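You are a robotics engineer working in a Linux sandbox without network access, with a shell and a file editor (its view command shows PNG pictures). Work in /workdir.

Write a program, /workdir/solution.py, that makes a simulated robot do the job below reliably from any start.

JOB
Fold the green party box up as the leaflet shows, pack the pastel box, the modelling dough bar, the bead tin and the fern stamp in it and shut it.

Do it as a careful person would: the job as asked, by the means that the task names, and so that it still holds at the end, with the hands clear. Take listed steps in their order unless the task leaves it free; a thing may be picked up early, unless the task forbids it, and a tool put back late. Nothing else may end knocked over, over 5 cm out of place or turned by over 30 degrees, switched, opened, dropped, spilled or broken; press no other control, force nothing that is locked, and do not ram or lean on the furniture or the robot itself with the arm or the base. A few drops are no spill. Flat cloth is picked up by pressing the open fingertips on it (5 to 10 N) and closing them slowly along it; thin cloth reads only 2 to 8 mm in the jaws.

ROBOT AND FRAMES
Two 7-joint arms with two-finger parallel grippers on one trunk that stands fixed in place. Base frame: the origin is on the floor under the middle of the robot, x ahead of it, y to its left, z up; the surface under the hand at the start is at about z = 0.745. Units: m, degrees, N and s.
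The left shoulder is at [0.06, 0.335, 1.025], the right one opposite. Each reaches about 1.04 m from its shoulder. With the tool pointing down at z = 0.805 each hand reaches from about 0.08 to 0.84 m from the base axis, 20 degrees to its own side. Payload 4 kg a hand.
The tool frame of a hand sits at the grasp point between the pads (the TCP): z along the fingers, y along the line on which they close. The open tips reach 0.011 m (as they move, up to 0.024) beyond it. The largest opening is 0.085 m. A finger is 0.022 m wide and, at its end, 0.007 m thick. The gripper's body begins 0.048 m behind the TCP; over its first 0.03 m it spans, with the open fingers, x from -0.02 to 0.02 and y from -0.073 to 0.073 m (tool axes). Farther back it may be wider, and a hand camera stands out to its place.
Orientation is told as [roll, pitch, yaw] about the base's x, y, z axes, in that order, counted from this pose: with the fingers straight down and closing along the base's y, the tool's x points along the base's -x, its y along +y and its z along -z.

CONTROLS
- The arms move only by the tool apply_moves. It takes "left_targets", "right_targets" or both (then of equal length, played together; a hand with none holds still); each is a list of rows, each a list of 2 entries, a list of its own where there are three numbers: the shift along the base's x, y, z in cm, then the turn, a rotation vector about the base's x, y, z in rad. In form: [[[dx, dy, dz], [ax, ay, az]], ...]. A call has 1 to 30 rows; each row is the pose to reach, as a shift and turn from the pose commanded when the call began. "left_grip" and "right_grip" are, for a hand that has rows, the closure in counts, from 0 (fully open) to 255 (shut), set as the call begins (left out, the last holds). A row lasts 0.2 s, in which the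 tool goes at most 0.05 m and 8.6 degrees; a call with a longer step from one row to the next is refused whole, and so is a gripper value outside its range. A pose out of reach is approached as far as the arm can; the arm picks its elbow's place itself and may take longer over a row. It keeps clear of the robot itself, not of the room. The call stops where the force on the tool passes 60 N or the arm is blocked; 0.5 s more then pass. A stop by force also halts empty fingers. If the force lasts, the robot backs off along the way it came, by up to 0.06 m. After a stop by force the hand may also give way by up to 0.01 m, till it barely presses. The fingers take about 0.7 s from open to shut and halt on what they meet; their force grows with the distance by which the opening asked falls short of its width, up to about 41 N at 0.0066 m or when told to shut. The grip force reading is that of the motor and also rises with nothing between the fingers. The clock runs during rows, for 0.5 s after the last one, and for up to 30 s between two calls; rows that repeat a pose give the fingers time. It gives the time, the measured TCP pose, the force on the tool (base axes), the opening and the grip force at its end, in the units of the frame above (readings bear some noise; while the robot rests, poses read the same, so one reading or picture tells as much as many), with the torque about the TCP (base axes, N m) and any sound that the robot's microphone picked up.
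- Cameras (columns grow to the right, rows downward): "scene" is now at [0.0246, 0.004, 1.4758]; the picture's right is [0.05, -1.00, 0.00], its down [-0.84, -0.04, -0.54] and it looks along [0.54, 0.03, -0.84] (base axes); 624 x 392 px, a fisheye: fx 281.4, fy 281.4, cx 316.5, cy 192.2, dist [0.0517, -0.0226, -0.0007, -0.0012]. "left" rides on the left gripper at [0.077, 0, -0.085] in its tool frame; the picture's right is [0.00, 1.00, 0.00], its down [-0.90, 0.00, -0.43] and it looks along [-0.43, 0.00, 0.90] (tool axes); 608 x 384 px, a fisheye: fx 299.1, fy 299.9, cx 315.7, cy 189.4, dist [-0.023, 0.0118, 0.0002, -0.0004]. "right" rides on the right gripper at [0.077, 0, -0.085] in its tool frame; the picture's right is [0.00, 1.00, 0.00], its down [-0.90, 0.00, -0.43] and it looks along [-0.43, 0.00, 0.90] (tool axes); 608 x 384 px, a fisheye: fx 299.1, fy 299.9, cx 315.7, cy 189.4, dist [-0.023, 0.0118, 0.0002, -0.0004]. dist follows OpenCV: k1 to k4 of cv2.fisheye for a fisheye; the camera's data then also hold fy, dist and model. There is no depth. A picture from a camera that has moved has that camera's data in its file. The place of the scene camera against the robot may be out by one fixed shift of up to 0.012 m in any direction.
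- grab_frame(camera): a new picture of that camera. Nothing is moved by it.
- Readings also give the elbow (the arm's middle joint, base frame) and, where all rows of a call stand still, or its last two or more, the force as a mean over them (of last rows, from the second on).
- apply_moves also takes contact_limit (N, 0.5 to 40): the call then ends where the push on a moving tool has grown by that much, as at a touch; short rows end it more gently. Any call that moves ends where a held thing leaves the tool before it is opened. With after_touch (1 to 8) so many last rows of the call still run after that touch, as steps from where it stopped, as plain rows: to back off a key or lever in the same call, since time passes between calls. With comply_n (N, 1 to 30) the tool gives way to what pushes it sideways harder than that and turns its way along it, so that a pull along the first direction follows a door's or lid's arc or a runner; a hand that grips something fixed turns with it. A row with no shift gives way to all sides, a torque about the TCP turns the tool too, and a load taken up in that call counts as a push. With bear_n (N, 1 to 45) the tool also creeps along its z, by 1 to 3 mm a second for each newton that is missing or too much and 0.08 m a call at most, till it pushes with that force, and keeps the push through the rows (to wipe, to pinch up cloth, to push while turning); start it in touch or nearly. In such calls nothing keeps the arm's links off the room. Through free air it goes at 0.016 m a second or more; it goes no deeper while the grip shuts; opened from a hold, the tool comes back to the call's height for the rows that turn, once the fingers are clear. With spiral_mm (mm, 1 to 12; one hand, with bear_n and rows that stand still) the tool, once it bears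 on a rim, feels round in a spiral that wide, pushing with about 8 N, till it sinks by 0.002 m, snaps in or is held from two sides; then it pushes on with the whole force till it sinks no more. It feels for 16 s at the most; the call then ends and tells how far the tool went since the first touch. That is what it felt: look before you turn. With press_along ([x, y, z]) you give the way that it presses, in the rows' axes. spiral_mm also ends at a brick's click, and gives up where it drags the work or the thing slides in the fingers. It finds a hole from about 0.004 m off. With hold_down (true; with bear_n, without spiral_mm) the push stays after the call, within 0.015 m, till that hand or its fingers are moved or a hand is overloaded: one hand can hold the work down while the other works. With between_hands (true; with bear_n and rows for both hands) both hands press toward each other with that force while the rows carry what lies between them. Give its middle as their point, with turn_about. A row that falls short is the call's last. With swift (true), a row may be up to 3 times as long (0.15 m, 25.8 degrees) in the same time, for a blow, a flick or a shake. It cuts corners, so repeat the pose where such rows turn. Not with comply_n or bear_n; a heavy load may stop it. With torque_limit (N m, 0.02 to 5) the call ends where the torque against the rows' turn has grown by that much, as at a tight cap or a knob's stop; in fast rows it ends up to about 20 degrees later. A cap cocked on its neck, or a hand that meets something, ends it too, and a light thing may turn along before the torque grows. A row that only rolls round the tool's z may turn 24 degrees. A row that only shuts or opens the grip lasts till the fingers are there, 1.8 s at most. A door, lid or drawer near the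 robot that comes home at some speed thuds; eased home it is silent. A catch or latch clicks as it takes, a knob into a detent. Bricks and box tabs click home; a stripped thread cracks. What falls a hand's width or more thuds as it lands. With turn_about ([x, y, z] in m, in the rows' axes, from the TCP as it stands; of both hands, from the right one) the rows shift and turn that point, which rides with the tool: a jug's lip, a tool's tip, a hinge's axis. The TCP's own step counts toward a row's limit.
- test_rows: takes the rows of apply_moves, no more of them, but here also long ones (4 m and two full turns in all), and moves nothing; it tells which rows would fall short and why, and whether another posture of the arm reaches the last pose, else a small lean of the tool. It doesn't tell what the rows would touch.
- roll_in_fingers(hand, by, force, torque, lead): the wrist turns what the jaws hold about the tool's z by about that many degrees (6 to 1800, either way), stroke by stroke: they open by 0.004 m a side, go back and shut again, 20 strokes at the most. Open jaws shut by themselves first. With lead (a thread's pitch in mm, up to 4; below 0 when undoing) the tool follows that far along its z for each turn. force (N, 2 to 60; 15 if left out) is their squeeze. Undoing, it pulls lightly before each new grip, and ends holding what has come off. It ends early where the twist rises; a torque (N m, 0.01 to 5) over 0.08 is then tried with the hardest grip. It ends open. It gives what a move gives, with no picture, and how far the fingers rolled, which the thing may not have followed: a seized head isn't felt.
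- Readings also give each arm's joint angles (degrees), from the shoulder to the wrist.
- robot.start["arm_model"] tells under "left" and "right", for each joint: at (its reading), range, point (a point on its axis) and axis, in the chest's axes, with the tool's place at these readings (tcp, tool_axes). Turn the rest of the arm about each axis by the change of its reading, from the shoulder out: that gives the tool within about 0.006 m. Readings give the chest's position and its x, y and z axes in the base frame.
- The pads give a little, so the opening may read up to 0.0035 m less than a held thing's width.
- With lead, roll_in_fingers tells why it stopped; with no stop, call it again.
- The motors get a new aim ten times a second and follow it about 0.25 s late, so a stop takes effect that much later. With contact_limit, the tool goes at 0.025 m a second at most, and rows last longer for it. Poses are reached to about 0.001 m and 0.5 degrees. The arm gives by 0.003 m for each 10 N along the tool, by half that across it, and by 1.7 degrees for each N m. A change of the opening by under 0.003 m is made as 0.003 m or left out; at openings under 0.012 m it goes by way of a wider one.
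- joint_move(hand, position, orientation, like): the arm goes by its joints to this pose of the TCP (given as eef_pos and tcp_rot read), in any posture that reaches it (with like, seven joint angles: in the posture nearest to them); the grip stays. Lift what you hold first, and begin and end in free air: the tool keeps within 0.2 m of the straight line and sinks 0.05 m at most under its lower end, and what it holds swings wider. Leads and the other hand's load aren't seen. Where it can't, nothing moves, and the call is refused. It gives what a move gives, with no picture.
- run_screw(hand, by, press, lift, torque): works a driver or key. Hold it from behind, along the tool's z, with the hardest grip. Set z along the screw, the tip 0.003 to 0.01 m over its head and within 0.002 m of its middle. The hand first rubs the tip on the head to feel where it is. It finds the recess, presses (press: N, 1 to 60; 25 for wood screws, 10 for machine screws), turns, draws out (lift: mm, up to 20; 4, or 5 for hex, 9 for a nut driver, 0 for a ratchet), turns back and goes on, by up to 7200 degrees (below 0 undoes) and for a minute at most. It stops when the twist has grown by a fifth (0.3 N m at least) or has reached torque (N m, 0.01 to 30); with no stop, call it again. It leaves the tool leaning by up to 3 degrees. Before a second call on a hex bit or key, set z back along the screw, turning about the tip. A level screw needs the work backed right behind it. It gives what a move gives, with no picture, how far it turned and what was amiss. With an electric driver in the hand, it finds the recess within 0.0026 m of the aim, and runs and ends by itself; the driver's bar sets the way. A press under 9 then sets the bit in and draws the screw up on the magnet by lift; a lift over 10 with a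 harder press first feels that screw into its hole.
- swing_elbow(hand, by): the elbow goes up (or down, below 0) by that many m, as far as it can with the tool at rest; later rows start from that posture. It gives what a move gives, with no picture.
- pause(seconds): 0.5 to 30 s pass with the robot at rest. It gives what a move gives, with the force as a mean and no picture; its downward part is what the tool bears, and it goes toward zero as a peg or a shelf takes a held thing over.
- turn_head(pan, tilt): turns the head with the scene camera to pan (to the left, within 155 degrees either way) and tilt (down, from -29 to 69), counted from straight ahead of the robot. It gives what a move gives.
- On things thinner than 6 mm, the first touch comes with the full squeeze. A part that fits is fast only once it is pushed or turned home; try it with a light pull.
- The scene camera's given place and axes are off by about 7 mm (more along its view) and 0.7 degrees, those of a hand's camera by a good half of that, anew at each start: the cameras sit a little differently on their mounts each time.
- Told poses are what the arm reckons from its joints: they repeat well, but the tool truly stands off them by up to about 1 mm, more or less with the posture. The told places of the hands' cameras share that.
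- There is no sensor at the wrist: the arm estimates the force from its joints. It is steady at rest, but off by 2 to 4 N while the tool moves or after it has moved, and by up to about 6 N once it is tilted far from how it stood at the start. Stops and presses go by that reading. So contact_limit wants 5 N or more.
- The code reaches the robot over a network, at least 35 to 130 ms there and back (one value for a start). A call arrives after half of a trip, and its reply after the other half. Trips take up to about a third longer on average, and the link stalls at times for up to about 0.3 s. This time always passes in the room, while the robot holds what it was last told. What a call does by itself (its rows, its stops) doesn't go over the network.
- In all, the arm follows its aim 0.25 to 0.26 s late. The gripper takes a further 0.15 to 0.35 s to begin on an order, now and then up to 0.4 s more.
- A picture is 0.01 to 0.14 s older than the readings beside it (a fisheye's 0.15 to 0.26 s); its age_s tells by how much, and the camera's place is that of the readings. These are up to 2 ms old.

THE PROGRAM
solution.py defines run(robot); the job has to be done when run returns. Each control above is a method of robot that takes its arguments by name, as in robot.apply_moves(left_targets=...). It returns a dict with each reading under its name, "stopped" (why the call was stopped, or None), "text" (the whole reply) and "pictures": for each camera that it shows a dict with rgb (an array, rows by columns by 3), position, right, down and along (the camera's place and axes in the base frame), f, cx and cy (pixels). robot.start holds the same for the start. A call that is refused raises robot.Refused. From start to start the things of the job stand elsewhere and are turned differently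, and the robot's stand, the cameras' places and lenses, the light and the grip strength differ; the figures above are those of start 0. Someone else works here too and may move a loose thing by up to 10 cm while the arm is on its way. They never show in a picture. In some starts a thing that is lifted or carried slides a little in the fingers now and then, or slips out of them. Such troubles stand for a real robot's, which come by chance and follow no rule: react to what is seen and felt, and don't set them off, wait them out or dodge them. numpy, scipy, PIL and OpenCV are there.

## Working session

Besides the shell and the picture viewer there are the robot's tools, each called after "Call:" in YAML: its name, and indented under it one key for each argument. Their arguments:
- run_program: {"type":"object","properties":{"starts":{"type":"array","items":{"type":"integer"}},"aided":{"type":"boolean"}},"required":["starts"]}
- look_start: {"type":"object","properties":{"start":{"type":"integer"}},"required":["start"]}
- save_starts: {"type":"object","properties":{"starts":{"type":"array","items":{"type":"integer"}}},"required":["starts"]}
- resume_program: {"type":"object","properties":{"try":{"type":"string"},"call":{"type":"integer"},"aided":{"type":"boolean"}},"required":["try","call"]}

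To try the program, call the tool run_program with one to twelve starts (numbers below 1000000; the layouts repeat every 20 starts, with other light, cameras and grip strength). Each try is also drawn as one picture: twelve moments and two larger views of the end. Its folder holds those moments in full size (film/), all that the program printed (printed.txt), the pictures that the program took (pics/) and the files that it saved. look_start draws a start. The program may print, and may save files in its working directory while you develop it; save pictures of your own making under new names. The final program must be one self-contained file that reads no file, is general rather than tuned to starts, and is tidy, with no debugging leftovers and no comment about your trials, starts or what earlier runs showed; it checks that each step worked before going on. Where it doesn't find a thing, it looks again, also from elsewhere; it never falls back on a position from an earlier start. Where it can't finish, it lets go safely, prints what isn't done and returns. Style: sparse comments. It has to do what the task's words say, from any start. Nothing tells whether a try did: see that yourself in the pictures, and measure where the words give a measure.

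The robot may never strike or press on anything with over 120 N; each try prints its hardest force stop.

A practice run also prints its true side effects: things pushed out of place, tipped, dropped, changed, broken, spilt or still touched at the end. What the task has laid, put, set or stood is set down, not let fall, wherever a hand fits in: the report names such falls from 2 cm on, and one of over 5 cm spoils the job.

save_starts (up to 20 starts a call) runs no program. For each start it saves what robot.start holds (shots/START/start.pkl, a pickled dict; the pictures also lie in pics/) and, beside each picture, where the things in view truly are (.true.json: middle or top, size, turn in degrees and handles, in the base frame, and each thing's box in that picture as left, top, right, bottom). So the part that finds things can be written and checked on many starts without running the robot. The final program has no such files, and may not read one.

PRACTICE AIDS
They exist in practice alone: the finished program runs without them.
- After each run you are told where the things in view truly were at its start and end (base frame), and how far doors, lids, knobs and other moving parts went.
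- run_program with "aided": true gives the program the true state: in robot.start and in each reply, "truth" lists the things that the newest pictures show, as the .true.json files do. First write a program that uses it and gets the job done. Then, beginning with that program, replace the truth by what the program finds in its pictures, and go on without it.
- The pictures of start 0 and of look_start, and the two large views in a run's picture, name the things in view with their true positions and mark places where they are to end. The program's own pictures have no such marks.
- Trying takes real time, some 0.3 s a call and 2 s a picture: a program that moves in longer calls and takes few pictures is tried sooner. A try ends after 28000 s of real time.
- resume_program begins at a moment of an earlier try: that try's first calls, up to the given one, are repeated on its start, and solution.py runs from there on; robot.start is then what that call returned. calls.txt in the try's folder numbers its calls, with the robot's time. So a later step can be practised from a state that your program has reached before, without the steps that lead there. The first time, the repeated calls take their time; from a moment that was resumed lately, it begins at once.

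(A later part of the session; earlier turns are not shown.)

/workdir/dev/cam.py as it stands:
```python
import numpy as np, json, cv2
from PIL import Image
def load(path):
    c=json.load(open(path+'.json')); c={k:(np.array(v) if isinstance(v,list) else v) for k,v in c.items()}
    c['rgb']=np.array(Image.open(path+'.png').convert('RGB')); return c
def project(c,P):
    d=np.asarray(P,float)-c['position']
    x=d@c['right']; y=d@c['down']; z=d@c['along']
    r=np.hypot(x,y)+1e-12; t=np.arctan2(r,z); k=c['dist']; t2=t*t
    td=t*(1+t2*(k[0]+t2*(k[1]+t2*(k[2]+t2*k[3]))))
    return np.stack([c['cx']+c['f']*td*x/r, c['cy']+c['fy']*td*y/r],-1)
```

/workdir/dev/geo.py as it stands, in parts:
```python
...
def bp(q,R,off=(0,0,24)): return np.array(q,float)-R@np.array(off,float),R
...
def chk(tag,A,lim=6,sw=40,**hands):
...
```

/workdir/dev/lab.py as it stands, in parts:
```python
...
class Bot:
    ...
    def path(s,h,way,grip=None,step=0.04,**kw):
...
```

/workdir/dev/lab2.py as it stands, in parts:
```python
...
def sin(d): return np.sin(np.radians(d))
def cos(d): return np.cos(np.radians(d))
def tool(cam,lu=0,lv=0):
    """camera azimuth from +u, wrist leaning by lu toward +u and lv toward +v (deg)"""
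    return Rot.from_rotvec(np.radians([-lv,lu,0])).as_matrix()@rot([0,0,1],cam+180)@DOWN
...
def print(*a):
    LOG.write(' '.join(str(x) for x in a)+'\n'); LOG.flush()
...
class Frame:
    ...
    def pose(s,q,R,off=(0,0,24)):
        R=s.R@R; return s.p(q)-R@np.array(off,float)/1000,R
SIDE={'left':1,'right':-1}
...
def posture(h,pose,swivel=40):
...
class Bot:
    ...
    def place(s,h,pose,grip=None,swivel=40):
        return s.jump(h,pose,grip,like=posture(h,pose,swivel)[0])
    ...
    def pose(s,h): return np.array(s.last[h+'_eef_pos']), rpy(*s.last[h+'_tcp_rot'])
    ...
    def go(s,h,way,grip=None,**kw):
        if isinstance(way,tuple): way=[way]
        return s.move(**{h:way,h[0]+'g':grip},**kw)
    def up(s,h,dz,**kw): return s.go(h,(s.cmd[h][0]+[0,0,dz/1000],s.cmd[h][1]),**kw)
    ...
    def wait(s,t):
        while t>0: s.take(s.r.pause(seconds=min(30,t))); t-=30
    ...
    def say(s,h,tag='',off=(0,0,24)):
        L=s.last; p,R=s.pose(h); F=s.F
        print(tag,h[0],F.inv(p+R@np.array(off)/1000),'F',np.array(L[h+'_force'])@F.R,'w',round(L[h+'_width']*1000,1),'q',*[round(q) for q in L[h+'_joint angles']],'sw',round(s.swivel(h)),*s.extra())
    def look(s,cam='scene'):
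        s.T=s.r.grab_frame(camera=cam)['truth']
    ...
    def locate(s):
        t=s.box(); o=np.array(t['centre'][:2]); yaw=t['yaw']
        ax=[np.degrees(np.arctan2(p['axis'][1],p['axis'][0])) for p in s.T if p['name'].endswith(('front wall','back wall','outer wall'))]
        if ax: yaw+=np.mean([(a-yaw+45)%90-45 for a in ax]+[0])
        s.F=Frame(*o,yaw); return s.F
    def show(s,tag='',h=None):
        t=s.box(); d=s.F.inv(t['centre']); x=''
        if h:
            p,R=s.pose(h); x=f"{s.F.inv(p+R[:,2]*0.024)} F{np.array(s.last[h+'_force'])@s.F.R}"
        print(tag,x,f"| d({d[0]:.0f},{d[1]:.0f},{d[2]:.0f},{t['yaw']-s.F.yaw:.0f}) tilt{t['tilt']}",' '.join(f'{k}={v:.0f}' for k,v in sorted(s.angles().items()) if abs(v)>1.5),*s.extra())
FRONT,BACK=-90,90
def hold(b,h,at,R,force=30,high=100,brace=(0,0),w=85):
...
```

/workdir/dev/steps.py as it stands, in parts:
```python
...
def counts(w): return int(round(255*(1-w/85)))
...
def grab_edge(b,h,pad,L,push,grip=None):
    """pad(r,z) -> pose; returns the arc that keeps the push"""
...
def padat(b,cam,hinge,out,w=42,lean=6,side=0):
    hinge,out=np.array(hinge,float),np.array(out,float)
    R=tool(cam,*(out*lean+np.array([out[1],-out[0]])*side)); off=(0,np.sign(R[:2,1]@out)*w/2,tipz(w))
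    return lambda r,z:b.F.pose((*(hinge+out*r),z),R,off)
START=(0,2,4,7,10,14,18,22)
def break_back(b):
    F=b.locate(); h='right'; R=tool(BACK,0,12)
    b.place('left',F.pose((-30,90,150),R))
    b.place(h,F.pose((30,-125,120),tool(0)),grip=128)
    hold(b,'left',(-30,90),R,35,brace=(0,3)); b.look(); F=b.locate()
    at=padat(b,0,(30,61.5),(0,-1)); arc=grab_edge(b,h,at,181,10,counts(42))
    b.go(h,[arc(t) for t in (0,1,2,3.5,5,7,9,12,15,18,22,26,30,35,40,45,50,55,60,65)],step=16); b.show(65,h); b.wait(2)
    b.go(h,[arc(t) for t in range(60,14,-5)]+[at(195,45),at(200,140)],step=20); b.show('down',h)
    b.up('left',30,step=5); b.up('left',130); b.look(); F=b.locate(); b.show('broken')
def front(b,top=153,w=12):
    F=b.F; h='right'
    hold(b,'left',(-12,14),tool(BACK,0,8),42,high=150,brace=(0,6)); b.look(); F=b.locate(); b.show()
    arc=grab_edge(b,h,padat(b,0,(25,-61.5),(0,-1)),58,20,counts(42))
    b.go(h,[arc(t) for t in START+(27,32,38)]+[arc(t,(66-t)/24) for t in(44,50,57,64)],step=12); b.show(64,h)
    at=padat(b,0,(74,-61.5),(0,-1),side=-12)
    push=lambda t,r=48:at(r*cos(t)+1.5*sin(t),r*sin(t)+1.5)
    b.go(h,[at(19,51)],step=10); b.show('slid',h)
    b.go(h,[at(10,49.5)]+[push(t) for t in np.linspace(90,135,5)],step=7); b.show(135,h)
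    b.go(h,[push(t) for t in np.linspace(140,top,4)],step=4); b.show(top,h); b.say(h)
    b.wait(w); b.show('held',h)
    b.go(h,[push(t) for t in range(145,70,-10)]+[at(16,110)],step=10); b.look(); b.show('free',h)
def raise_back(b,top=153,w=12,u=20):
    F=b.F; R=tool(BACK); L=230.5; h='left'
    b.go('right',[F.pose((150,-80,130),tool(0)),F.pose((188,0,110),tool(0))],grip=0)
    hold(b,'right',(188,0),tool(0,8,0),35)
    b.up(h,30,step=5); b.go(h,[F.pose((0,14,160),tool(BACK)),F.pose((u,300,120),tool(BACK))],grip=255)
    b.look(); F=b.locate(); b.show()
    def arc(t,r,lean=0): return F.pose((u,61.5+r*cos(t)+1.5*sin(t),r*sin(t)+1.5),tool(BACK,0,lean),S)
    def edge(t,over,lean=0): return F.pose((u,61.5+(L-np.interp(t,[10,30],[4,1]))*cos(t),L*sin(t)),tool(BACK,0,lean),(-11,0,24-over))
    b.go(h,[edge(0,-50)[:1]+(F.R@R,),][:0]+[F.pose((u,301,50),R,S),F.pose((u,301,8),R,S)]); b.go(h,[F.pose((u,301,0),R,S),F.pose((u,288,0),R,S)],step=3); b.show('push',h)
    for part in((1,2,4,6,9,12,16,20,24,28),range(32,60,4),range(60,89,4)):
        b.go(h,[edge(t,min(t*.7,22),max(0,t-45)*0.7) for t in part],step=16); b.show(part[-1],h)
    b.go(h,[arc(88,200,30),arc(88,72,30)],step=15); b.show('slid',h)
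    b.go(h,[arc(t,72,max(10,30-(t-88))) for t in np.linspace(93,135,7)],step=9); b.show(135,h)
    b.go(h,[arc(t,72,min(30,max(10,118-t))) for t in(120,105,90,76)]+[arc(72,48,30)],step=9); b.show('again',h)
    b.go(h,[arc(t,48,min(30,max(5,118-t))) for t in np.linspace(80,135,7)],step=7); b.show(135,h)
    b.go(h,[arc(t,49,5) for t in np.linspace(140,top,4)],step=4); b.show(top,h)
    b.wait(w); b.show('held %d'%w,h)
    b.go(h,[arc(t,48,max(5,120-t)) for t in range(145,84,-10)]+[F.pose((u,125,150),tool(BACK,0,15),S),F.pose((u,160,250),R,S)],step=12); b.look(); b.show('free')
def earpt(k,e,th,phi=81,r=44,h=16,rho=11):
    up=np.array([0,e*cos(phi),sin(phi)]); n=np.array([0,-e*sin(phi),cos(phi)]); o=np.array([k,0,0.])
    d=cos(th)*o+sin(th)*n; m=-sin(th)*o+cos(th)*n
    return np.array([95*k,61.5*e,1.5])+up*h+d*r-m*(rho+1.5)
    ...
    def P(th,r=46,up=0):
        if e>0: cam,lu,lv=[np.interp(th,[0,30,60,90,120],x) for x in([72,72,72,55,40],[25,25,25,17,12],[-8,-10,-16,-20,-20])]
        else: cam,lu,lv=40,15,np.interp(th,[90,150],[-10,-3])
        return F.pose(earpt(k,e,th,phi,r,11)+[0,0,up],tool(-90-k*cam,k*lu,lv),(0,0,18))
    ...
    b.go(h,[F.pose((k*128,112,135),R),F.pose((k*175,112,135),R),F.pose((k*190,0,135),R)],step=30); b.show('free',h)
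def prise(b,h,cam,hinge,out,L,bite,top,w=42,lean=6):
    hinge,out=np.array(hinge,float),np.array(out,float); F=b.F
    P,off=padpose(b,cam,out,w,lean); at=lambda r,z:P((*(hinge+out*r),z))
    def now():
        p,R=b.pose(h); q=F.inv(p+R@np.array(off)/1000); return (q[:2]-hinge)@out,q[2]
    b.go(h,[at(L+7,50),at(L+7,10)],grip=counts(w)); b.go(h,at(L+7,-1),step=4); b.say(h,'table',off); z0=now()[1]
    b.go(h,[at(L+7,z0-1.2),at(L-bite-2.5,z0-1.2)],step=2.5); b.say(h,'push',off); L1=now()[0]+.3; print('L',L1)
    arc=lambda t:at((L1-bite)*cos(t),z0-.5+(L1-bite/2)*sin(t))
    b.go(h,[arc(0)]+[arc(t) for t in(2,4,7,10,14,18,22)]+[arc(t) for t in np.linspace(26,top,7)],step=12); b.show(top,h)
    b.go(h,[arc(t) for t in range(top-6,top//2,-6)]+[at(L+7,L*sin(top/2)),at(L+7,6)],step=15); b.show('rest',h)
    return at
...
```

View /workdir/runs/036_start19/film.png

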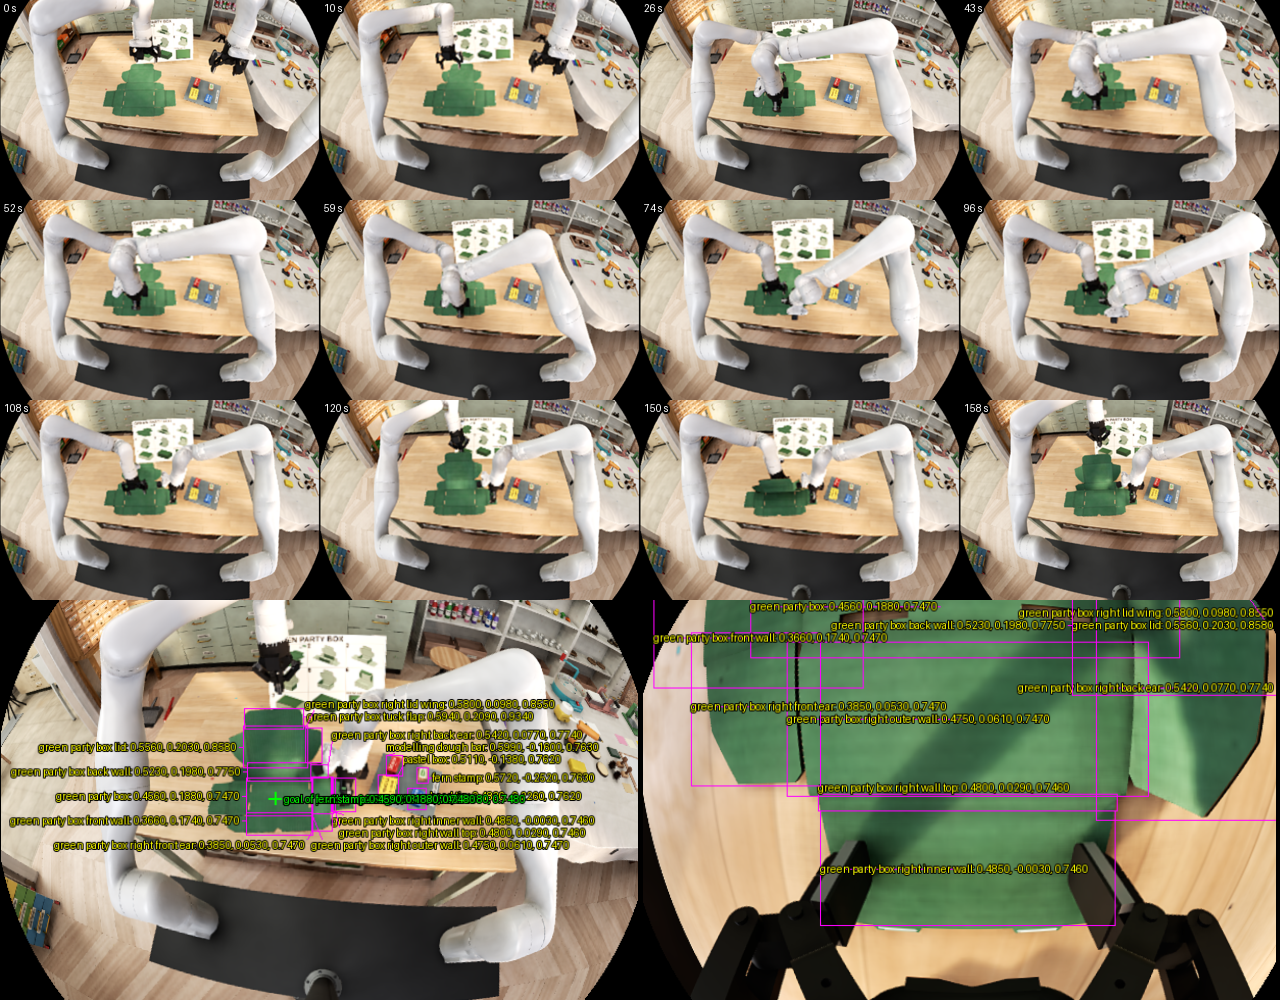

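```bash
cd /workdir; python3 - <<'E'
import json
d=json.load(open('dev/layouts.json'))
print(type(d)); 
x=d['19'] if isinstance(d,dict) else d[19]
print(json.dumps(x)[:1500])
E
ls runs/036_start19/pics; cat runs/036_start19/calls.txt | head -30 | tr '\n' ';'
```

```text
<class 'dict'>
{"green party box": [[0.453, 0.192], -84.0], "pastel box": [[0.511, -0.138], -13.0], "modelling dough bar": [[0.599, -0.16], -20.0], "bead tin": [[0.483, -0.226], -21.0], "fern stamp": [[0.572, -0.252], -10.0]}
000_left.json
000_left.png
000_right.json
000_right.png
000_scene.json
000_scene.png
001_scene.json
001_scene.png
013_scene.json
013_scene.png
024_scene.json
024_scene.png
031_scene.json
031_scene.png
039_scene.json
039_scene.png
061_scene.json
061_scene.png
078_scene.json
078_scene.png
1 0.1 s grab_frame;2 10.2 s joint_move;3 11.0 s apply_moves;4 18.4 s joint_move;5 20.3 s apply_moves;6 22.1 s apply_moves;7 24.0 s apply_moves;8 25.0 s apply_moves;9 25.9 s apply_moves;10 26.0 s grab_frame;11 27.4 s apply_moves;12 28.7 s apply_moves;13 30.9 s apply_moves;14 35.6 s apply_moves;15 38.2 s pause;16 43.0 s apply_moves;17 45.1 s apply_moves;18 46.7 s apply_moves;19 46.8 s grab_frame;20 48.6 s apply_moves;21 50.5 s apply_moves;22 51.5 s apply_moves;23 52.4 s apply_moves;24 53.2 s apply_moves;25 53.4 s grab_frame;26 55.0 s apply_moves;27 56.3 s apply_moves;28 58.7 s apply_moves;29 62.3 s apply_moves;30 65.2 s apply_moves;
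```

```bash
cd /workdir; cat dev/ortho.py; python3 - <<'E'
import sys; sys.path.insert(0,'dev')
from cam import *
ims=[]
for path in('runs/036_start19/pics/001_scene','runs/036_start19/pics/061_scene'):
    c=load(path)
    xs=np.arange(0.95,0.55,-0.001); ys=np.arange(0.45,-0.15,-0.001)
    X,Y=np.meshgrid(xs,ys,indexing='ij'); uv=project(c,np.stack([X,Y,0*X+0.745],-1)).astype(np.float32)
    im=cv2.remap(c['rgb'],uv[...,0],uv[...,1],cv2.INTER_CUBIC)
    for x in(0.7,0.75,0.8,0.85): cv2.putText(im,str(x),(0,int((0.95-x)*1000)),0,0.4,(255,0,0)); cv2.line(im,(0,int((0.95-x)*1000)),(60,int((0.95-x)*1000)),(255,0,0))
    ims.append(im)
Image.fromarray(np.hstack(ims)).save('/tmp/o.png')
E
```

```text
import sys; sys.path.insert(0,'dev')
from cam import *
c=load('runs/002_start0/pics/007_left')
yaw=np.radians(-112.0); U=np.array([np.cos(yaw),np.sin(yaw),0]); V=np.array([-np.sin(yaw),np.cos(yaw),0])
O=np.array([0.465,0.229,0.7475])
s=3000
u,v=np.meshgrid(np.arange(-0.25,0.25,1/s),np.arange(0.31,-0.14,-1/s))
def orth(c):
    px=project(c,O+u[...,None]*U+v[...,None]*V).astype(np.float32)
    return cv2.remap(c['rgb'],px[...,0],px[...,1],cv2.INTER_CUBIC)
im=orth(c)
for k in range(-24,25,2):
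    x=int((k/100+0.25)*s); cv2.line(im,(x,0),(x,12),(255,0,0),1); cv2.putText(im,str(k),(x-10,28),0,0.45,(255,0,0),1)
    for j in range(-12,31,2):
        y=int((0.31-j/100)*s); cv2.circle(im,(x,y),1,(255,0,0),-1)
for j in range(-12,31,2):
    y=int((0.31-j/100)*s); cv2.putText(im,str(j),(2,y+4),0,0.45,(255,0,0),1)
Image.fromarray(im).save('pics/b.png')
import re,ast
seen=set()
for l in open('runs/002_start0/printed.txt'):
    if l.startswith("{'name") and 'pivot' in l:
        t=ast.literal_eval(l)
        if t['name'] in seen: continue
        seen.add(t['name'])
        f=lambda p:np.round([(np.array(p)-O)@U*1000,(np.array(p)-O)@V*1000],1)
        print(t['name'][16:],'c',f(t['centre']),'piv',f(t['pivot']),[f(h) for h in t.get('handles',[])])
Image.open('runs/002_start0/pics/004_left.png').rotate(180).crop((130,40,520,384)).resize((1560,1376),Image.LANCZOS).save('pics/a.png')
```

View /tmp/o.png

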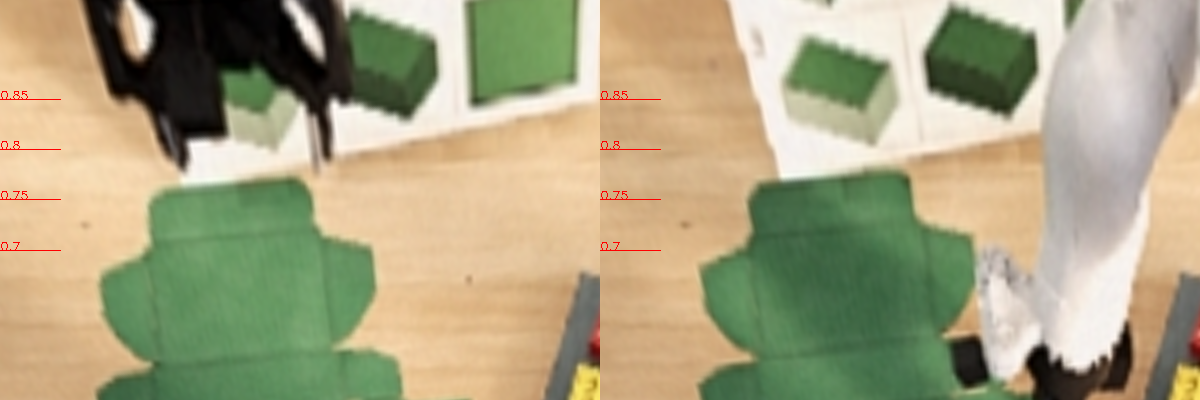

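```bash
cd /workdir
python3 - <<'E'
s=open('/workdir/dev/steps.py').read()
i=s.index('def break_back'); j=s.index('def earpt')
new='''def break_back(b):
    F=b.locate(); h='right'; R=tool(BACK,0,12)
    b.place('left',F.pose((-30,90,150),R))
    b.place(h,F.pose((30,-125,120),tool(180)),grip=128)
    hold(b,'left',(-30,90),R,35,brace=(0,3)); b.look(); F=b.locate()
    at=padat(b,180,(30,61.5),(0,-1)); arc=grab_edge(b,h,at,181,10,counts(42))
    b.go(h,[arc(t) for t in (0,1,2,3.5,5,7,9,12,15,18,22,26,30,35,40,45,50,55,60,65)],step=16); b.show(65,h); b.wait(2)
    b.go(h,[arc(t) for t in range(60,14,-5)]+[at(195,45),at(200,140)],step=20); b.show('down',h)
    b.up('left',30,step=5); b.up('left',130); b.look(); F=b.locate(); b.show('broken')
def front(b,top=156,w=12):
    F=b.F; h='right'
    hold(b,'left',(-15,14),tool(BACK,0,8),42,high=150,brace=(0,6)); b.look(); F=b.locate(); b.show()
    at=padat(b,180,(25,-61.5),(0,-1),lean=8); arc=grab_edge(b,h,at,58,19,counts(42))
    b.go(h,[arc(t) for t in START+(27,32,38,44,50,56)],step=12); b.show(56,h)
    b.go(h,[arc(t) for t in range(48,25,-8)]+[at(68,25),at(75,70)],step=12); b.look(); F=b.locate(); b.show('broken',h)
    R=tool(FRONT,15,-20); u=72
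    arc=lambda t,r:F.pose((u,-61.5-r*cos(t)-1.5*sin(t),r*sin(t)+1.5),R,S)
    b.go(h,[F.pose((u,-135,70),R,S)],grip=255); b.go(h,[F.pose((u,-127,9),R,S)],step=20); b.show('off',h)
    b.go(h,[F.pose((u,-114,9),R,S),F.pose((u,-108,13),R,S),F.pose((u,-101,22),R,S),arc(50,46),arc(60,46),arc(75,46),arc(90,46)],step=6); b.show(90,h)
    b.go(h,[arc(t,47) for t in np.linspace(100,135,4)],step=7); b.show(135,h)
    b.go(h,[arc(t,49) for t in np.linspace(140,top,4)],step=4); b.show(top,h); b.say(h)
    for k in range(3): b.wait(w/3); b.show('held',h)
    b.go(h,[arc(t,46) for t in (140,120,105,90,75)]+[F.pose((u,-100,50),R,S),F.pose((u,-110,130),R,S)],step=10); b.show('free',h)
def raise_back(b,top=156,w=12,u=55):
    F=b.F; R=tool(BACK); L=230.5; h='left'
    b.go('right',[F.pose((150,-90,130),tool(200)),F.pose((188,-40,120),tool(120)),F.pose((188,0,110),tool(30))],grip=0)
    hold(b,'right',(190,0),tool(30,10,0),38)
    b.up(h,30,step=5); b.go(h,[F.pose((0,14,200),tool(BACK)),F.pose((u,290,180),tool(BACK))],grip=255)
    b.look(); F=b.locate(); b.show(); t0=b.A['B']
    def arc(t,r,lean=0): return F.pose((u,61.5+r*cos(t)+1.5*sin(t),r*sin(t)+1.5),tool(BACK,0,lean),S)
    def edge(t,over,lean=0): return F.pose((u,61.5+(L-np.interp(t-t0,[5,20],[3,1]))*cos(t),L*sin(t)),tool(BACK,0,lean),(-11,0,24-over))
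    b.go(h,[F.pose((u,61.5+L*cos(t0-6)+6,L*sin(t0)+30),R,S),F.pose((u,61.5+L*cos(t0-6)+6,max(1,L*sin(t0)-35)),R,S)])
    b.go(h,[edge(t,min(L*sin(t),25),max(0,t-45)*0.7) for t in np.linspace(t0-3,88,18)],step=18); b.show(88,h)
    b.go(h,[arc(88,200,30),arc(88,72,30)],step=20); b.show('slid',h)
    b.go(h,[arc(t,72,max(10,30-(t-88))) for t in np.linspace(93,135,7)],step=9); b.show(135,h)
    b.go(h,[arc(t,72,min(30,max(10,118-t))) for t in(120,105,90,76)]+[arc(72,48,30)],step=9); b.show('again',h)
    b.go(h,[arc(t,48,min(30,max(5,118-t))) for t in np.linspace(80,135,7)],step=7); b.show(135,h)
    b.go(h,[arc(t,50,5) for t in np.linspace(140,top,4)],step=4); b.show(top,h)
    for k in range(3): b.wait(w/3); b.show('held',h)
    b.go(h,[arc(t,48,max(5,120-t)) for t in range(145,84,-10)]+[F.pose((u,125,150),tool(BACK,0,15),S),F.pose((u,160,250),R,S)],step=12); b.look(); b.show('free')
'''
open('/workdir/dev/steps.py','w').write(s[:i]+new+s[j:])
E
cat dev/lab2.py dev/steps.py > solution.py; cat >> solution.py <<'E'
def run(robot):
    b=Bot(robot); b.look(); break_back(b); front(b); raise_back(b)
E
```

```text
(no output)
```

Call:
run_program:
  starts: [19]
  aided: true

```text
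start 19: the program ran to its end; ended at 166 s after 70 calls; force stops 0; side effects: party box right inner is still touched; picture: runs/038_start19/film.png
truly, at the start (base frame, m): green party box middle [0.453, 0.192, 0.746], turned -84.0 degrees; pastel box middle [0.511, -0.138, 0.762], turned -13.0 degrees; green party box inside top [0.457, 0.193, 0.748], turned -84.0 degrees; modelling dough bar middle [0.599, -0.16, 0.763], turned -20.0 degrees; bead tin middle [0.483, -0.226, 0.762], turned -21.0 degrees; fern stamp middle [0.572, -0.252, 0.763], turned -10.0 degrees; green party box right back ear middle [0.555, 0.08, 0.746], turned to 0.0 degrees (shut 90.0, open 0.0); green party box back wall middle [0.543, 0.202, 0.746], turned to -0.0 degrees (shut 90.0, open 0.0); green party box right outer wall middle [0.467, 0.065, 0.746], turned to 0.0 degrees (shut 90.0, open 0.0); green party box right wall top middle [0.471, 0.032, 0.746], turned to 0.0 degrees (shut 90.0, open 0.0); green party box right lid wing middle [0.645, 0.104, 0.746], turned to 0.0 degrees (shut 90.0, open 0.0); green party box lid middle [0.632, 0.212, 0.746], turned to -0.0 degrees (shut 90.0, open 0.0); green party box right inner wall middle [0.474, 0.0, 0.746], turned to 0.0 degrees (shut 90.0, open 0.0); green party box right front ear middle [0.377, 0.061, 0.746], turned to -0.0 degrees (shut 90.0, open 0.0); green party box front wall middle [0.363, 0.182, 0.746], turned to 0.0 degrees (shut 90.0, open 0.0); green party box left back ear middle [0.528, 0.324, 0.746], turned to 0.0 degrees (shut 90.0, open 0.0)
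truly, at the end (base frame, m): green party box middle [0.447, 0.192, 0.747], turned -82.0 degrees; pastel box middle [0.511, -0.138, 0.762], turned -13.0 degrees; green party box inside top [0.451, 0.193, 0.748], turned -82.0 degrees; modelling dough bar middle [0.599, -0.16, 0.763], turned -20.0 degrees; bead tin middle [0.483, -0.226, 0.762], turned -21.0 degrees; fern stamp middle [0.572, -0.252, 0.763], turned -10.0 degrees; green party box right inner wall middle [0.472, 0.001, 0.746], turned to 0.3 degrees (shut 90.0, open 0.0); green party box right wall top middle [0.468, 0.033, 0.747], turned to -0.3 degrees (shut 90.0, open 0.0); green party box right outer wall middle [0.464, 0.065, 0.747], turned to -0.0 degrees (shut 90.0, open 0.0); green party box right front ear middle [0.39, 0.064, 0.775], turned to -26.6 degrees (shut 90.0, open 0.0); green party box right back ear middle [0.533, 0.082, 0.775], turned to -19.4 degrees (shut 90.0, open 0.0); green party box tuck flap middle [0.505, 0.2, 0.951], turned to 1.0 degrees (shut 90.0, open 0.0); green party box right lid wing middle [0.521, 0.092, 0.867], turned to 0.4 degrees (shut 90.0, open 0.0); green party box lid middle [0.507, 0.2, 0.866], turned to 0.8 degrees (shut 90.0, open 0.0); green party box front wall middle [0.386, 0.184, 0.776], turned to 90.7 degrees (shut 90.0, open 0.0); green party box back wall middle [0.508, 0.2, 0.776], turned to 90.0 degrees (shut 90.0, open 0.0)
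truly, parts that move: green party box right back ear turns from 90 (shut) to 0 (open) degrees: 0 at the start, -40.7 to 0.3 on the way, -19.4 at the end; green party box back wall turns from 90 (shut) to 0 (open) degrees: -0 at the start, -0 to 151.2 on the way, 90 at the end; green party box right outer wall turns from 90 (shut) to 0 (open) degrees: 0 at the start, 0 to 1.1 on the way, -0 at the end; green party box right wall top turns from 90 (shut) to 0 (open) degrees: 0 at the start, -0.3 to 0 on the way, -0.3 at the end; green party box right lid wing turns from 90 (shut) to 0 (open) degrees: 0 at the start, 0 to 0.4 on the way, 0.4 at the end; green party box lid turns from 90 (shut) to 0 (open) degrees: -0 at the start, -0.1 to 8.6 on the way, 0.8 at the end; green party box right inner wall turns from 90 (shut) to 0 (open) degrees: 0 at the start, 0 to 0.3 on the way, 0.3 at the end; green party box right front ear turns from 90 (shut) to 0 (open) degrees: -0 at the start, -50.1 to -0 on the way, -26.6 at the end
```

```bash
cd /workdir; ./L | grep -v '^hold' ; tail -1 runs/038_start19/calls.txt
```

```text
/workdir/runs/038_start19/
push r 174.4 edge 180.5 z 0.6 z0 0.8 f 10.2
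65 [ 29.6   4.8 165. ] F[ 2.7 -7.3  6.1] | d(1,32,56,-0) tilt62 B=61 F=8 lo=2
down [  29.8 -117.5  140.5] F[-0.5 -0.6 -0.6] | d(0,3,21,-0) tilt18 B=18 lo=3
broken  | d(0,0,23,-0) tilt20 B=20
  | d(0,0,1,-0) tilt0 B=21
push r 46.4 edge 56.3 z 0.6 z0 1.1 f 13.3
push r 42.9 edge 55.9 z 0.4 z0 1.1 f 16.9
push r 41.6 edge 55.4 z 0.3 z0 1.1 f 18.0
56 [ 24.4 -74.3  46.5] F[  6.  -17.   11.4] | d(0,1,1,1) tilt0 B=21 F=50
broken [  24.4 -116.    71.1] F[-0.3 -0.5 -1.3] | d(0,0,1,1) tilt0 B=21 F=22
off [  71.4 -137.8    5.4] F[-1.7  0.4 -1. ] | d(0,0,1,1) tilt0 B=21 F=22
90 [ 71.5 -76.2  43.7] F[ 1.2 -4.7 -1.2] | d(0,0,1,1) tilt0 B=21 F=86
135 [ 71.4 -40.9  31.9] F[ 0.5 -4.6  1.4] | d(0,0,1,1) tilt0 B=21 F=134
156 [ 71.2 -33.8  24.1] F[  5.1 -14.2  11.6] | d(0,0,1,1) tilt0 B=21 F=147 lfe=-27 rfe=-27
 r [ 71.2 -33.8  24.1] F [  5.1 -14.2  11.6] w 0.0 q 25 51 -44 106 87 35 61 sw 34
held [ 70.9 -31.6  21.3] F[ 2.4 -9.8  6.6] | d(0,0,1,1) tilt0 B=21 F=152 lfe=-46 rfe=-46
held [ 70.8 -31.2  20.9] F[ 1.8 -9.   6. ] | d(0,0,1,1) tilt0 B=21 F=152 lfe=-49 rfe=-49
held [ 70.9 -30.9  20.9] F[ 1.6 -8.5  5.8] | d(0,0,1,1) tilt0 B=21 F=152 lfe=-50 rfe=-50
free [  71.8 -119.6  126.7] F[-0.7  1.3 -1.9] | d(0,0,1,1) tilt0 B=21 F=91 lfe=-27 rfe=-27
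  | d(0,0,2,0) tilt0 F=91 rfe=-27
88 [ 53.3  62.2 204.7] F[2.3 0.9 1.2] | d(-0,-1,2,0) tilt0 B=86 L=9 T=2 rfe=-27
slid [53.6 71.3 69.1] F[1.6 1.4 3.2] | d(-0,-1,2,0) tilt0 B=90 F=91 L=3 rfe=-27
135 [53.4 18.7 52.1] F[-0.9  5.7  2.5] | d(-0,-1,2,0) tilt0 B=135 F=91 L=3 rfe=-27
again [53.5 82.9 41.6] F[ 2.6 -0.4  2.2] | d(-0,-1,2,0) tilt0 B=79 F=91 rfe=-27
135 [53.5 37.  36.4] F[0.2 3.5 2.6] | d(-0,-1,2,0) tilt0 B=136 F=91 rfe=-27
156 [53.1 30.2 31.5] F[-2.3  8.6 17.5] | d(-0,-3,1,1) tilt0 B=143 F=91 rbe=-12 rfe=-27
held [53.2 27.4 28. ] F[-1.1  6.  11.7] | d(-0,-3,1,1) tilt0 B=149 F=91 rbe=-29 rfe=-27
held [53.  26.8 26.9] F[-1.   5.4 10. ] | d(-0,-3,1,1) tilt0 B=150 F=91 rbe=-35 rfe=-27
held [53.  26.3 26.1] F[0.3 5.3 8.4] | d(-0,-3,2,1) tilt0 B=151 F=91 rbe=-41 rfe=-27
free  | d(-0,-3,2,1) tilt0 B=90 F=91 rbe=-19 rfe=-27
70 166.1 s grab_frame
```

```bash
cd /workdir; cat > /tmp/c.py <<'E'
exec(open('/workdir/dev/geo.py').read())
for h,k in(('left',-1),('right',1)):
  for (x,y,yaw) in((.45,.13,-90),(.45,.2,-100),(.45,.2,-82),(.45,.2,-65),(.40,.25,-90),(.45,.33,-75),(.45,.0,-90)):
    F=Frame(x,y,yaw); s=''
    for u,z,lean in((222,60,25),(140,88,35),(92,79,35),(100,40,25),(95,20,0)):
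        for sw in(20,50):
            q,_=posture(h,F.pose((k*u,0,z),tool(FRONT,k*lean)),sw); s+=f' {q[3]:3.0f},{q[4]:4.0f},{q[5]:3.0f},{q[6]:4.0f}'+(';' if sw==20 else ' |')
    print(h[0],x,y,yaw,s)
E
python3 /tmp/c.py
```

```text
l 0.45 0.13 -90  110,  -6, 43,-158; 110,  33, 49, 164 | 113, -21, 44,-151; 113,  20, 43, 168 | 115, -25, 38,-152; 115,  23, 37, 161 | 117, -11, 29,-169; 117,  42, 38, 141 | 114,  34, 37, 132; 114,  63, 58, 107 |
l 0.45 0.2 -100   93,  -2, 58,-148;  93,  29, 64,-176 |  97, -13, 60,-145;  97,  18, 61,-174 | 102, -15, 53,-147; 102,  19, 54,-179 | 106,  -6, 43,-157; 106,  33, 50, 167 | 113,  34, 37, 152; 113,  62, 58, 127 |
l 0.45 0.2 -82  113,  -6, 42,-156; 113,  33, 49, 166 | 115, -21, 44,-148; 115,  20, 44, 170 | 119, -25, 37,-149; 119,  23, 37, 162 | 120, -11, 28,-166; 120,  43, 37, 141 | 119,  37, 34, 130; 119,  64, 57, 105 |
l 0.45 0.2 -65  132, -12, 27,-161; 132,  42, 35, 142 | 133, -35, 28,-145; 133,  30, 26, 146 | 134, -46, 22,-142; 134,  43, 21, 128 | 133, -23, 13,-170; 133,  65, 28, 101 | 123,  39, 32, 108; 123,  65, 56,  82 |
l 0.4 0.25 -90  107,  -1, 51,-146; 107,  31, 58,-178 | 111, -13, 53,-142; 111,  19, 55,-176 | 116, -17, 46,-143; 116,  21, 47, 178 | 120,  -7, 35,-155; 120,  37, 43, 161 | 126,  41, 31, 141; 126,  66, 55, 115 |
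l 0.45 0.33 -75  104,  -3, 51,-150; 104,  30, 58, 179 | 107, -15, 53,-145; 107,  19, 54,-179 | 112, -18, 47,-146; 112,  20, 47, 175 | 115,  -7, 36,-158; 115,  37, 44, 158 | 119,  37, 34, 142; 119,  64, 57, 117 |
l 0.45 0.0 -90  116, -10, 32,-171; 116,  39, 40, 141 | 116, -30, 32,-159; 116,  28, 31, 146 | 116, -34, 27,-161; 116,  34, 28, 135 | 115, -11, 23, 175; 115,  52, 34, 117 | 103,  30, 42, 121; 103,  60, 61,  98 |
r 0.45 0.13 -90  114, -10, 25, 171; 114,  48, 36, 117 | 112, -33, 24,-171; 112,  41, 26, 120 | 109, -33, 21,-176; 109,  47, 25, 112 | 105,  -4, 22, 153; 105,  56, 35, 101 |  86,  26, 51, 116;  86,  56, 66,  96 |
r 0.45 0.2 -100  120,   3, 13, 137; 120,  70, 33,  75 | 116, -40,  9, 176; 116,  77, 24,  68 | 110, -28,  8, 161; 110,  78, 25,  66 | 104,  14, 17, 117; 104,  70, 36,  72 |  76,  24, 56, 103;  76,  54, 69,  85 |
r 0.45 0.2 -82  100,  -8, 34, 170; 100,  41, 42, 129 |  98, -25, 32,-178;  98,  31, 34, 134 |  95, -25, 30, 177;  95,  35, 32, 128 |  91,  -4, 31, 156;  91,  46, 40, 117 |  71,  23, 58, 125;  71,  54, 71, 108 |
r 0.45 0.2 -65   75,  -6, 55,-175;  75,  29, 60, 161 |  75, -19, 55,-171;  75,  18, 55, 164 |  75, -19, 51,-174;  75,  19, 51, 160 |  75,  -6, 49, 175;  75,  32, 53, 149 |  64,  23, 62, 145;  64,  53, 73, 130 |
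r 0.4 0.25 -90  113,  -2, 18, 147; 113,  61, 34,  90 | 110, -31, 15, 172; 110,  62, 25,  88 | 104, -25, 14, 163; 104,  64, 26,  84 |  98,   7, 21, 129;  98,  62, 37,  85 |  71,  24, 58, 109;  71,  54, 71,  92 |
r 0.45 0.33 -75   76,  -5, 46, 164;  76,  35, 51, 137 |  73, -18, 43, 171;  73,  25, 45, 141 |  68, -17, 43, 166;  68,  26, 44, 139 |  63,  -3, 47, 153;  63,  36, 52, 131 |  30,  20, 80, 135;  30,  50, 85, 128 |
r 0.45 0.0 -90  116, -10, 32,-171; 116,  39, 40, 141 | 116, -30, 32,-159; 116,  28, 31, 146 | 116, -34, 27,-161; 116,  34, 28, 135 | 115, -11, 23, 175; 115,  52, 34, 117 | 103,  30, 42, 121; 103,  60, 61,  98 |
```

```bash
cd /workdir; python3 - <<'E'
s=open('/workdir/dev/steps.py').read()
i=s.index('def earpt'); j=s.index('def prise')
new='''TIP=np.array([(x,y,z) for x0,y0,z in((11,6.5,24),(8,13,17),(11,6.5,-10),(8,13,-10)) for x in(x0,-x0) for y in(y0,-y0)],float)
def touch(q,n,R):
    """tool offset so that the shut fingertips touch the plane through q with normal n"""
    gap=-((TIP-[0,0,24])@R.T@n).min(); return np.array(q,float)+np.array(n)*gap
def earpose(k,e,th,r=46,up=0):
    d=np.array([k*cos(th),-e*sin(th),0]); n=np.array([k*sin(th),e*cos(th),0])
    if e>0: c,lu,lv=[np.interp(th,[-40,0,55,90,120,165],x) for x in([20,20,20,15,10,5],[33,33,33,28,20,12],[4,4,0,-9,-16,-25])]
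    else: c,lu,lv=15,12,np.interp(th,[0,60,165],[-8,-5,3])
    R=tool(-90-k*c,k*lu,lv)
    return touch(np.array([95*k,61.5*e,13+up])+d*r+n*1.5,n,R),R
def ear(b,h,e,top=150,w=0):
    k=-SIDE[h]; F=b.F; P=lambda *a:F.pose(*earpose(k,e,*a))
    if e>0: b.go(h,[P(0,105,90),P(0,105,3),P(-22,95),P(-38,62),P(-38)],grip=255,step=30)
    else: b.go(h,[P(-45,50,90),P(-45,50)],grip=255,step=30)
    t=-30
    for mid in (30,90,130):
        b.go(h,[P(x) for x in range(t,mid+1,10)],step=10); b.show(mid,h); t=mid+10
    b.go(h,[P(x) for x in np.linspace(t,top,4)],step=6); b.show(top,h); b.say(h)
    if w: b.wait(w); b.show('held',h)
    b.go(h,[P(x) for x in np.linspace(top,75,7)]+[P(68,62,5),P(68,75,80)],step=15); b.show('free',h)
def nudge(b,h):
    k=-SIDE[h]; F=b.F; R=tool(FRONT,k*5)
    b.go(h,[F.pose((k*70,-102,100),R),F.pose((k*70,-102,42),R)],step=30); b.go(h,F.pose((k*70,-72.5,42),R),step=5); b.show('nudge',h)
    b.go(h,[F.pose((k*70,-95,45),R),F.pose((k*70,-95,100),R)],step=30); R=tool(-90-k*20,k*33,0)
    b.go(h,[F.pose((k*170,0,135),R),F.pose((k*170,125,135),R),F.pose((k*125,125,135),R)],step=30)
    b.go(h,F.pose((k*125,70,135),R),step=10); b.show('nudge',h)
    b.go(h,[F.pose((k*125,100,135),R),F.pose((k*175,100,135),R),F.pose((k*190,0,135),R)],step=30); b.show('free',h)
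'''
open('/workdir/dev/steps.py','w').write(s[:i]+new+s[j:])
E
cat > /tmp/c.py <<'E'
exec(open('/workdir/dev/geo.py').read()); exec(open('/workdir/dev/steps.py').read())
FR=[Frame(.42,.13,-90),Frame(.45,.22,-82),Frame(.45,.3,-78)]
for h,o,k in(('right','left',1),('left','right',-1)):
  s='r' if k>0 else 'l'
  for e in(1,-1):
    for a in ([(0,105,3),(-22,95),(-38,62)] if e>0 else [])+[(x,) for x in(-38,-15,0,15,30,55,75,90,105,120,140,165)]:
        A=dict(F=90,B=90,L=1); A[s+'be']=max(-20,a[0] if len(a)==1 else -20) if e>0 else 86; A[s+'fe']=-27 if e>0 else max(-27,a[0])
        chk(f'{e} {a}',A,sw=55,**{h:(bp(*earpose(k,e,*a)),0),o:(bp((-k*45,-5,3),tool(FRONT,-k*5,-8),O),85)})
E
python3 /tmp/c.py | cut -c1-220
```

```text
1 (0, 105, 3) | r:  | l: lo/pad+1:4 lo/fing+1:-0 | hands 182
1 (-22, 95) | r:  | l: lo/pad+1:4 lo/fing+1:-0 | hands 182
1 (-38, 62) | r:  | l: lo/pad+1:4 lo/fing+1:-0 | hands 147
1 (-38,) | r:  | l: lo/pad+1:4 lo/fing+1:-0 | hands 133
1 (-15,) | r: rbe/pad+1:5 rbe/pad-1:2 rbe/fing-1:2 | l: lo/pad+1:4 lo/fing+1:-0 | hands 135
1 (0,) | r: rbe/pad+1:2 rbe/pad-1:-0 rbe/fing-1:1 | l: lo/pad+1:4 lo/fing+1:-0 | hands 132
1 (15,) | r: rbe/pad+1:1 rbe/fing+1:6 rbe/pad-1:-0 rbe/fing-1:4 | l: lo/pad+1:4 lo/fing+1:-0 | hands 127
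1 (30,) | r: rbe/pad+1:0 rbe/fing+1:4 rbe/pad-1:1 rbe/fing-1:6 ro/pad-1:4 rw/knu+1:-1 | l: lo/pad+1:4 lo/fing+1:-0 | hands 120
1 (55,) | r: rbe/pad+1:0 rbe/fing+1:2 rbe/pad-1:3 ro/pad-1:5 rw/knu+1:-1 | l: lo/pad+1:4 lo/fing+1:-0 | hands 105
1 (75,) | r: rbe/pad+1:-0 rbe/fing+1:-0 rbe/pad-1:5 ro/pad-1:6 | l: lo/pad+1:4 lo/fing+1:-0 | hands 88
1 (90,) | r: rbe/pad+1:1 rbe/fing+1:-0 | l: lo/pad+1:4 lo/fing+1:-0 | hands 72
1 (105,) | r: rbe/pad+1:3 rbe/fing+1:-0 | l: lo/pad+1:4 lo/fing+1:-0 | hands 53
1 (120,) | r: rbe/pad+1:2 rbe/fing+1:-0 | l: lo/pad+1:4 lo/fing+1:-0 | hands 35
1 (140,) | r: rbe/pad+1:0 rbe/fing+1:0 rbe/pad-1:4 | l: lo/pad+1:4 lo/fing+1:-0 | hands 14
1 (165,) | r: rbe/pad+1:0 rbe/fing+1:3 rbe/pad-1:2 | l: lo/pad+1:4 lo/fing+1:-0 | hands 0
-1 (-38,) | r:  | l: lo/pad+1:4 lo/fing+1:-0 | hands 87
-1 (-15,) | r: rfe/pad+1:0 rfe/fing+1:4 rfe/pad-1:-0 rfe/fing-1:3 | l: lo/pad+1:4 lo/fing+1:-0 | hands 91
-1 (0,) | r: rfe/pad+1:-0 rfe/fing+1:2 rfe/pad-1:2 | l: lo/pad+1:4 lo/fing+1:-0 | hands 91
-1 (15,) | r: rfe/pad+1:0 rfe/fing+1:1 rfe/pad-1:3 | l: lo/pad+1:4 lo/fing+1:-0 | hands 89
-1 (30,) | r: rfe/pad+1:1 rfe/fing+1:-0 rfe/pad-1:5 | l: lo/pad+1:4 lo/fing+1:-0 | hands 85
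-1 (55,) | r: rfe/pad+1:3 rfe/fing+1:-0 | l: lo/pad+1:4 lo/fing+1:-0 | hands 72
-1 (75,) | r: rfe/pad+1:5 rfe/fing+1:-0 | l: lo/pad+1:4 lo/fing+1:-0 | hands 58
-1 (90,) | r: rfe/pad+1:4 rfe/fing+1:-0 | l: lo/pad+1:4 lo/fing+1:-0 | hands 48
-1 (105,) | r: rbe/pad+1:6 rfe/pad+1:3 rfe/fing+1:-0 | l: lo/pad+1:4 lo/fing+1:-0 | hands 37
-1 (120,) | r: rfe/pad+1:1 rfe/fing+1:-0 rfe/pad-1:6 | l: lo/pad+1:4 lo/fing+1:-0 | hands 24
-1 (140,) | r: rfe/pad+1:0 rfe/fing+1:1 rfe/pad-1:3 | l: lo/pad+1:4 lo/fing+1:-0 | hands 10
-1 (165,) | r: F/fing-1:4 F/knu-1:3 rfe/pad+1:0 rfe/fing+1:4 rfe/pad-1:0 rfe/fing-1:2 rfe/knu-1:2 | l: lo/pad+1:4 lo/fing+1:-0 | hands 1
1 (0, 105, 3) | l:  | r: ro/pad-1:4 ro/fing-1:-0 | hands 182
1 (-22, 95) | l:  | r: ro/pad-1:4 ro/fing-1:-0 | hands 182
1 (-38, 62) | l:  | r: ro/pad-1:4 ro/fing-1:-0 | hands 147
1 (-38,) | l:  | r: ro/pad-1:4 ro/fing-1:-0 | hands 133
1 (-15,) | l: lbe/pad+1:2 lbe/fing+1:2 lbe/pad-1:5 | r: ro/pad-1:4 ro/fing-1:-0 | hands 135
1 (0,) | l: lbe/pad+1:-0 lbe/fing+1:1 lbe/pad-1:2 | r: ro/pad-1:4 ro/fing-1:-0 | hands 132
1 (15,) | l: lbe/pad+1:0 lbe/fing+1:4 lbe/pad-1:1 lbe/fing-1:6 | r: ro/pad-1:4 ro/fing-1:-0 | hands 127
1 (30,) | l: lbe/pad+1:1 lbe/fing+1:6 lbe/pad-1:0 lbe/fing-1:4 lo/pad+1:4 lw/knu-1:-1 | r: ro/pad-1:4 ro/fing-1:-0 | hands 120
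1 (55,) | l: lbe/pad+1:3 lbe/pad-1:0 lbe/fing-1:2 lo/pad+1:5 lw/knu-1:-1 | r: ro/pad-1:4 ro/fing-1:-0 | hands 105
1 (75,) | l: lbe/pad+1:5 lbe/pad-1:-0 lbe/fing-1:-0 lo/pad+1:6 | r: ro/pad-1:4 ro/fing-1:-0 | hands 88
1 (90,) | l: lbe/pad-1:1 lbe/fing-1:-0 | r: ro/pad-1:4 ro/fing-1:-0 | hands 72
1 (105,) | l: lbe/pad-1:3 lbe/fing-1:-0 | r: ro/pad-1:4 ro/fing-1:-0 | hands 53
1 (120,) | l: lbe/pad-1:2 lbe/fing-1:-0 | r: ro/pad-1:4 ro/fing-1:-0 | hands 35
1 (140,) | l: lbe/pad+1:4 lbe/pad-1:0 lbe/fing-1:0 | r: ro/pad-1:4 ro/fing-1:-0 | hands 14
1 (165,) | l: lbe/pad+1:2 lbe/pad-1:0 lbe/fing-1:3 | r: ro/pad-1:4 ro/fing-1:-0 | hands 0
-1 (-38,) | l: [y0.13 d=0.220 q4=149 q6=43 q7=57] [y0.22 d=0.231 q4=147 q6=42 q7=72] [y0.3 d=0.245 q4=145 q6=41 q7=91] | r: ro/pad-1:4 ro/fing-1:-0 | hands 87
-1 (-15,) | l: lfe/pad+1:-0 lfe/fing+1:3 lfe/pad-1:0 lfe/fing-1:4 [y0.13 d=0.235 q4=146 q6=43 q7=66] [y0.22 d=0.248 q4=144 q6=42 q7=80] | r: ro/pad-1:4 ro/fing-1:-0 | hands 91
-1 (0,) | l: lfe/pad+1:2 lfe/pad-1:-0 lfe/fing-1:2 [y0.13 d=0.245 q4=145 q6=43 q7=70] [y0.22 d=0.259 q4=142 q6=42 q7=83] | r: ro/pad-1:4 ro/fing-1:-0 | hands 91
-1 (15,) | l: lfe/pad+1:3 lfe/pad-1:0 lfe/fing-1:1 | r: ro/pad-1:4 ro/fing-1:-0 | hands 89
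-1 (30,) | l: lfe/pad+1:5 lfe/pad-1:1 lfe/fing-1:-0 | r: ro/pad-1:4 ro/fing-1:-0 | hands 85
-1 (55,) | l: lfe/pad-1:3 lfe/fing-1:-0 | r: ro/pad-1:4 ro/fing-1:-0 | hands 72
-1 (75,) | l: lfe/pad-1:5 lfe/fing-1:-0 | r: ro/pad-1:4 ro/fing-1:-0 | hands 58
-1 (90,) | l: lfe/pad-1:4 lfe/fing-1:-0 | r: ro/pad-1:4 ro/fing-1:-0 | hands 48
-1 (105,) | l: lbe/pad-1:6 lfe/pad-1:3 lfe/fing-1:-0 | r: ro/pad-1:4 ro/fing-1:-0 | hands 37
-1 (120,) | l: lfe/pad+1:6 lfe/pad-1:1 lfe/fing-1:-0 | r: ro/pad-1:4 ro/fing-1:-0 | hands 24
-1 (140,) | l: lfe/pad+1:3 lfe/pad-1:0 lfe/fing-1:1 | r: ro/pad-1:4 ro/fing-1:-0 | hands 10
-1 (165,) | l: F/fing+1:4 F/knu+1:3 lfe/pad+1:0 lfe/fing+1:2 lfe/knu+1:2 lfe/pad-1:0 lfe/fing-1:4 | r: ro/pad-1:4 ro/fing-1:-0 | hands 1
```

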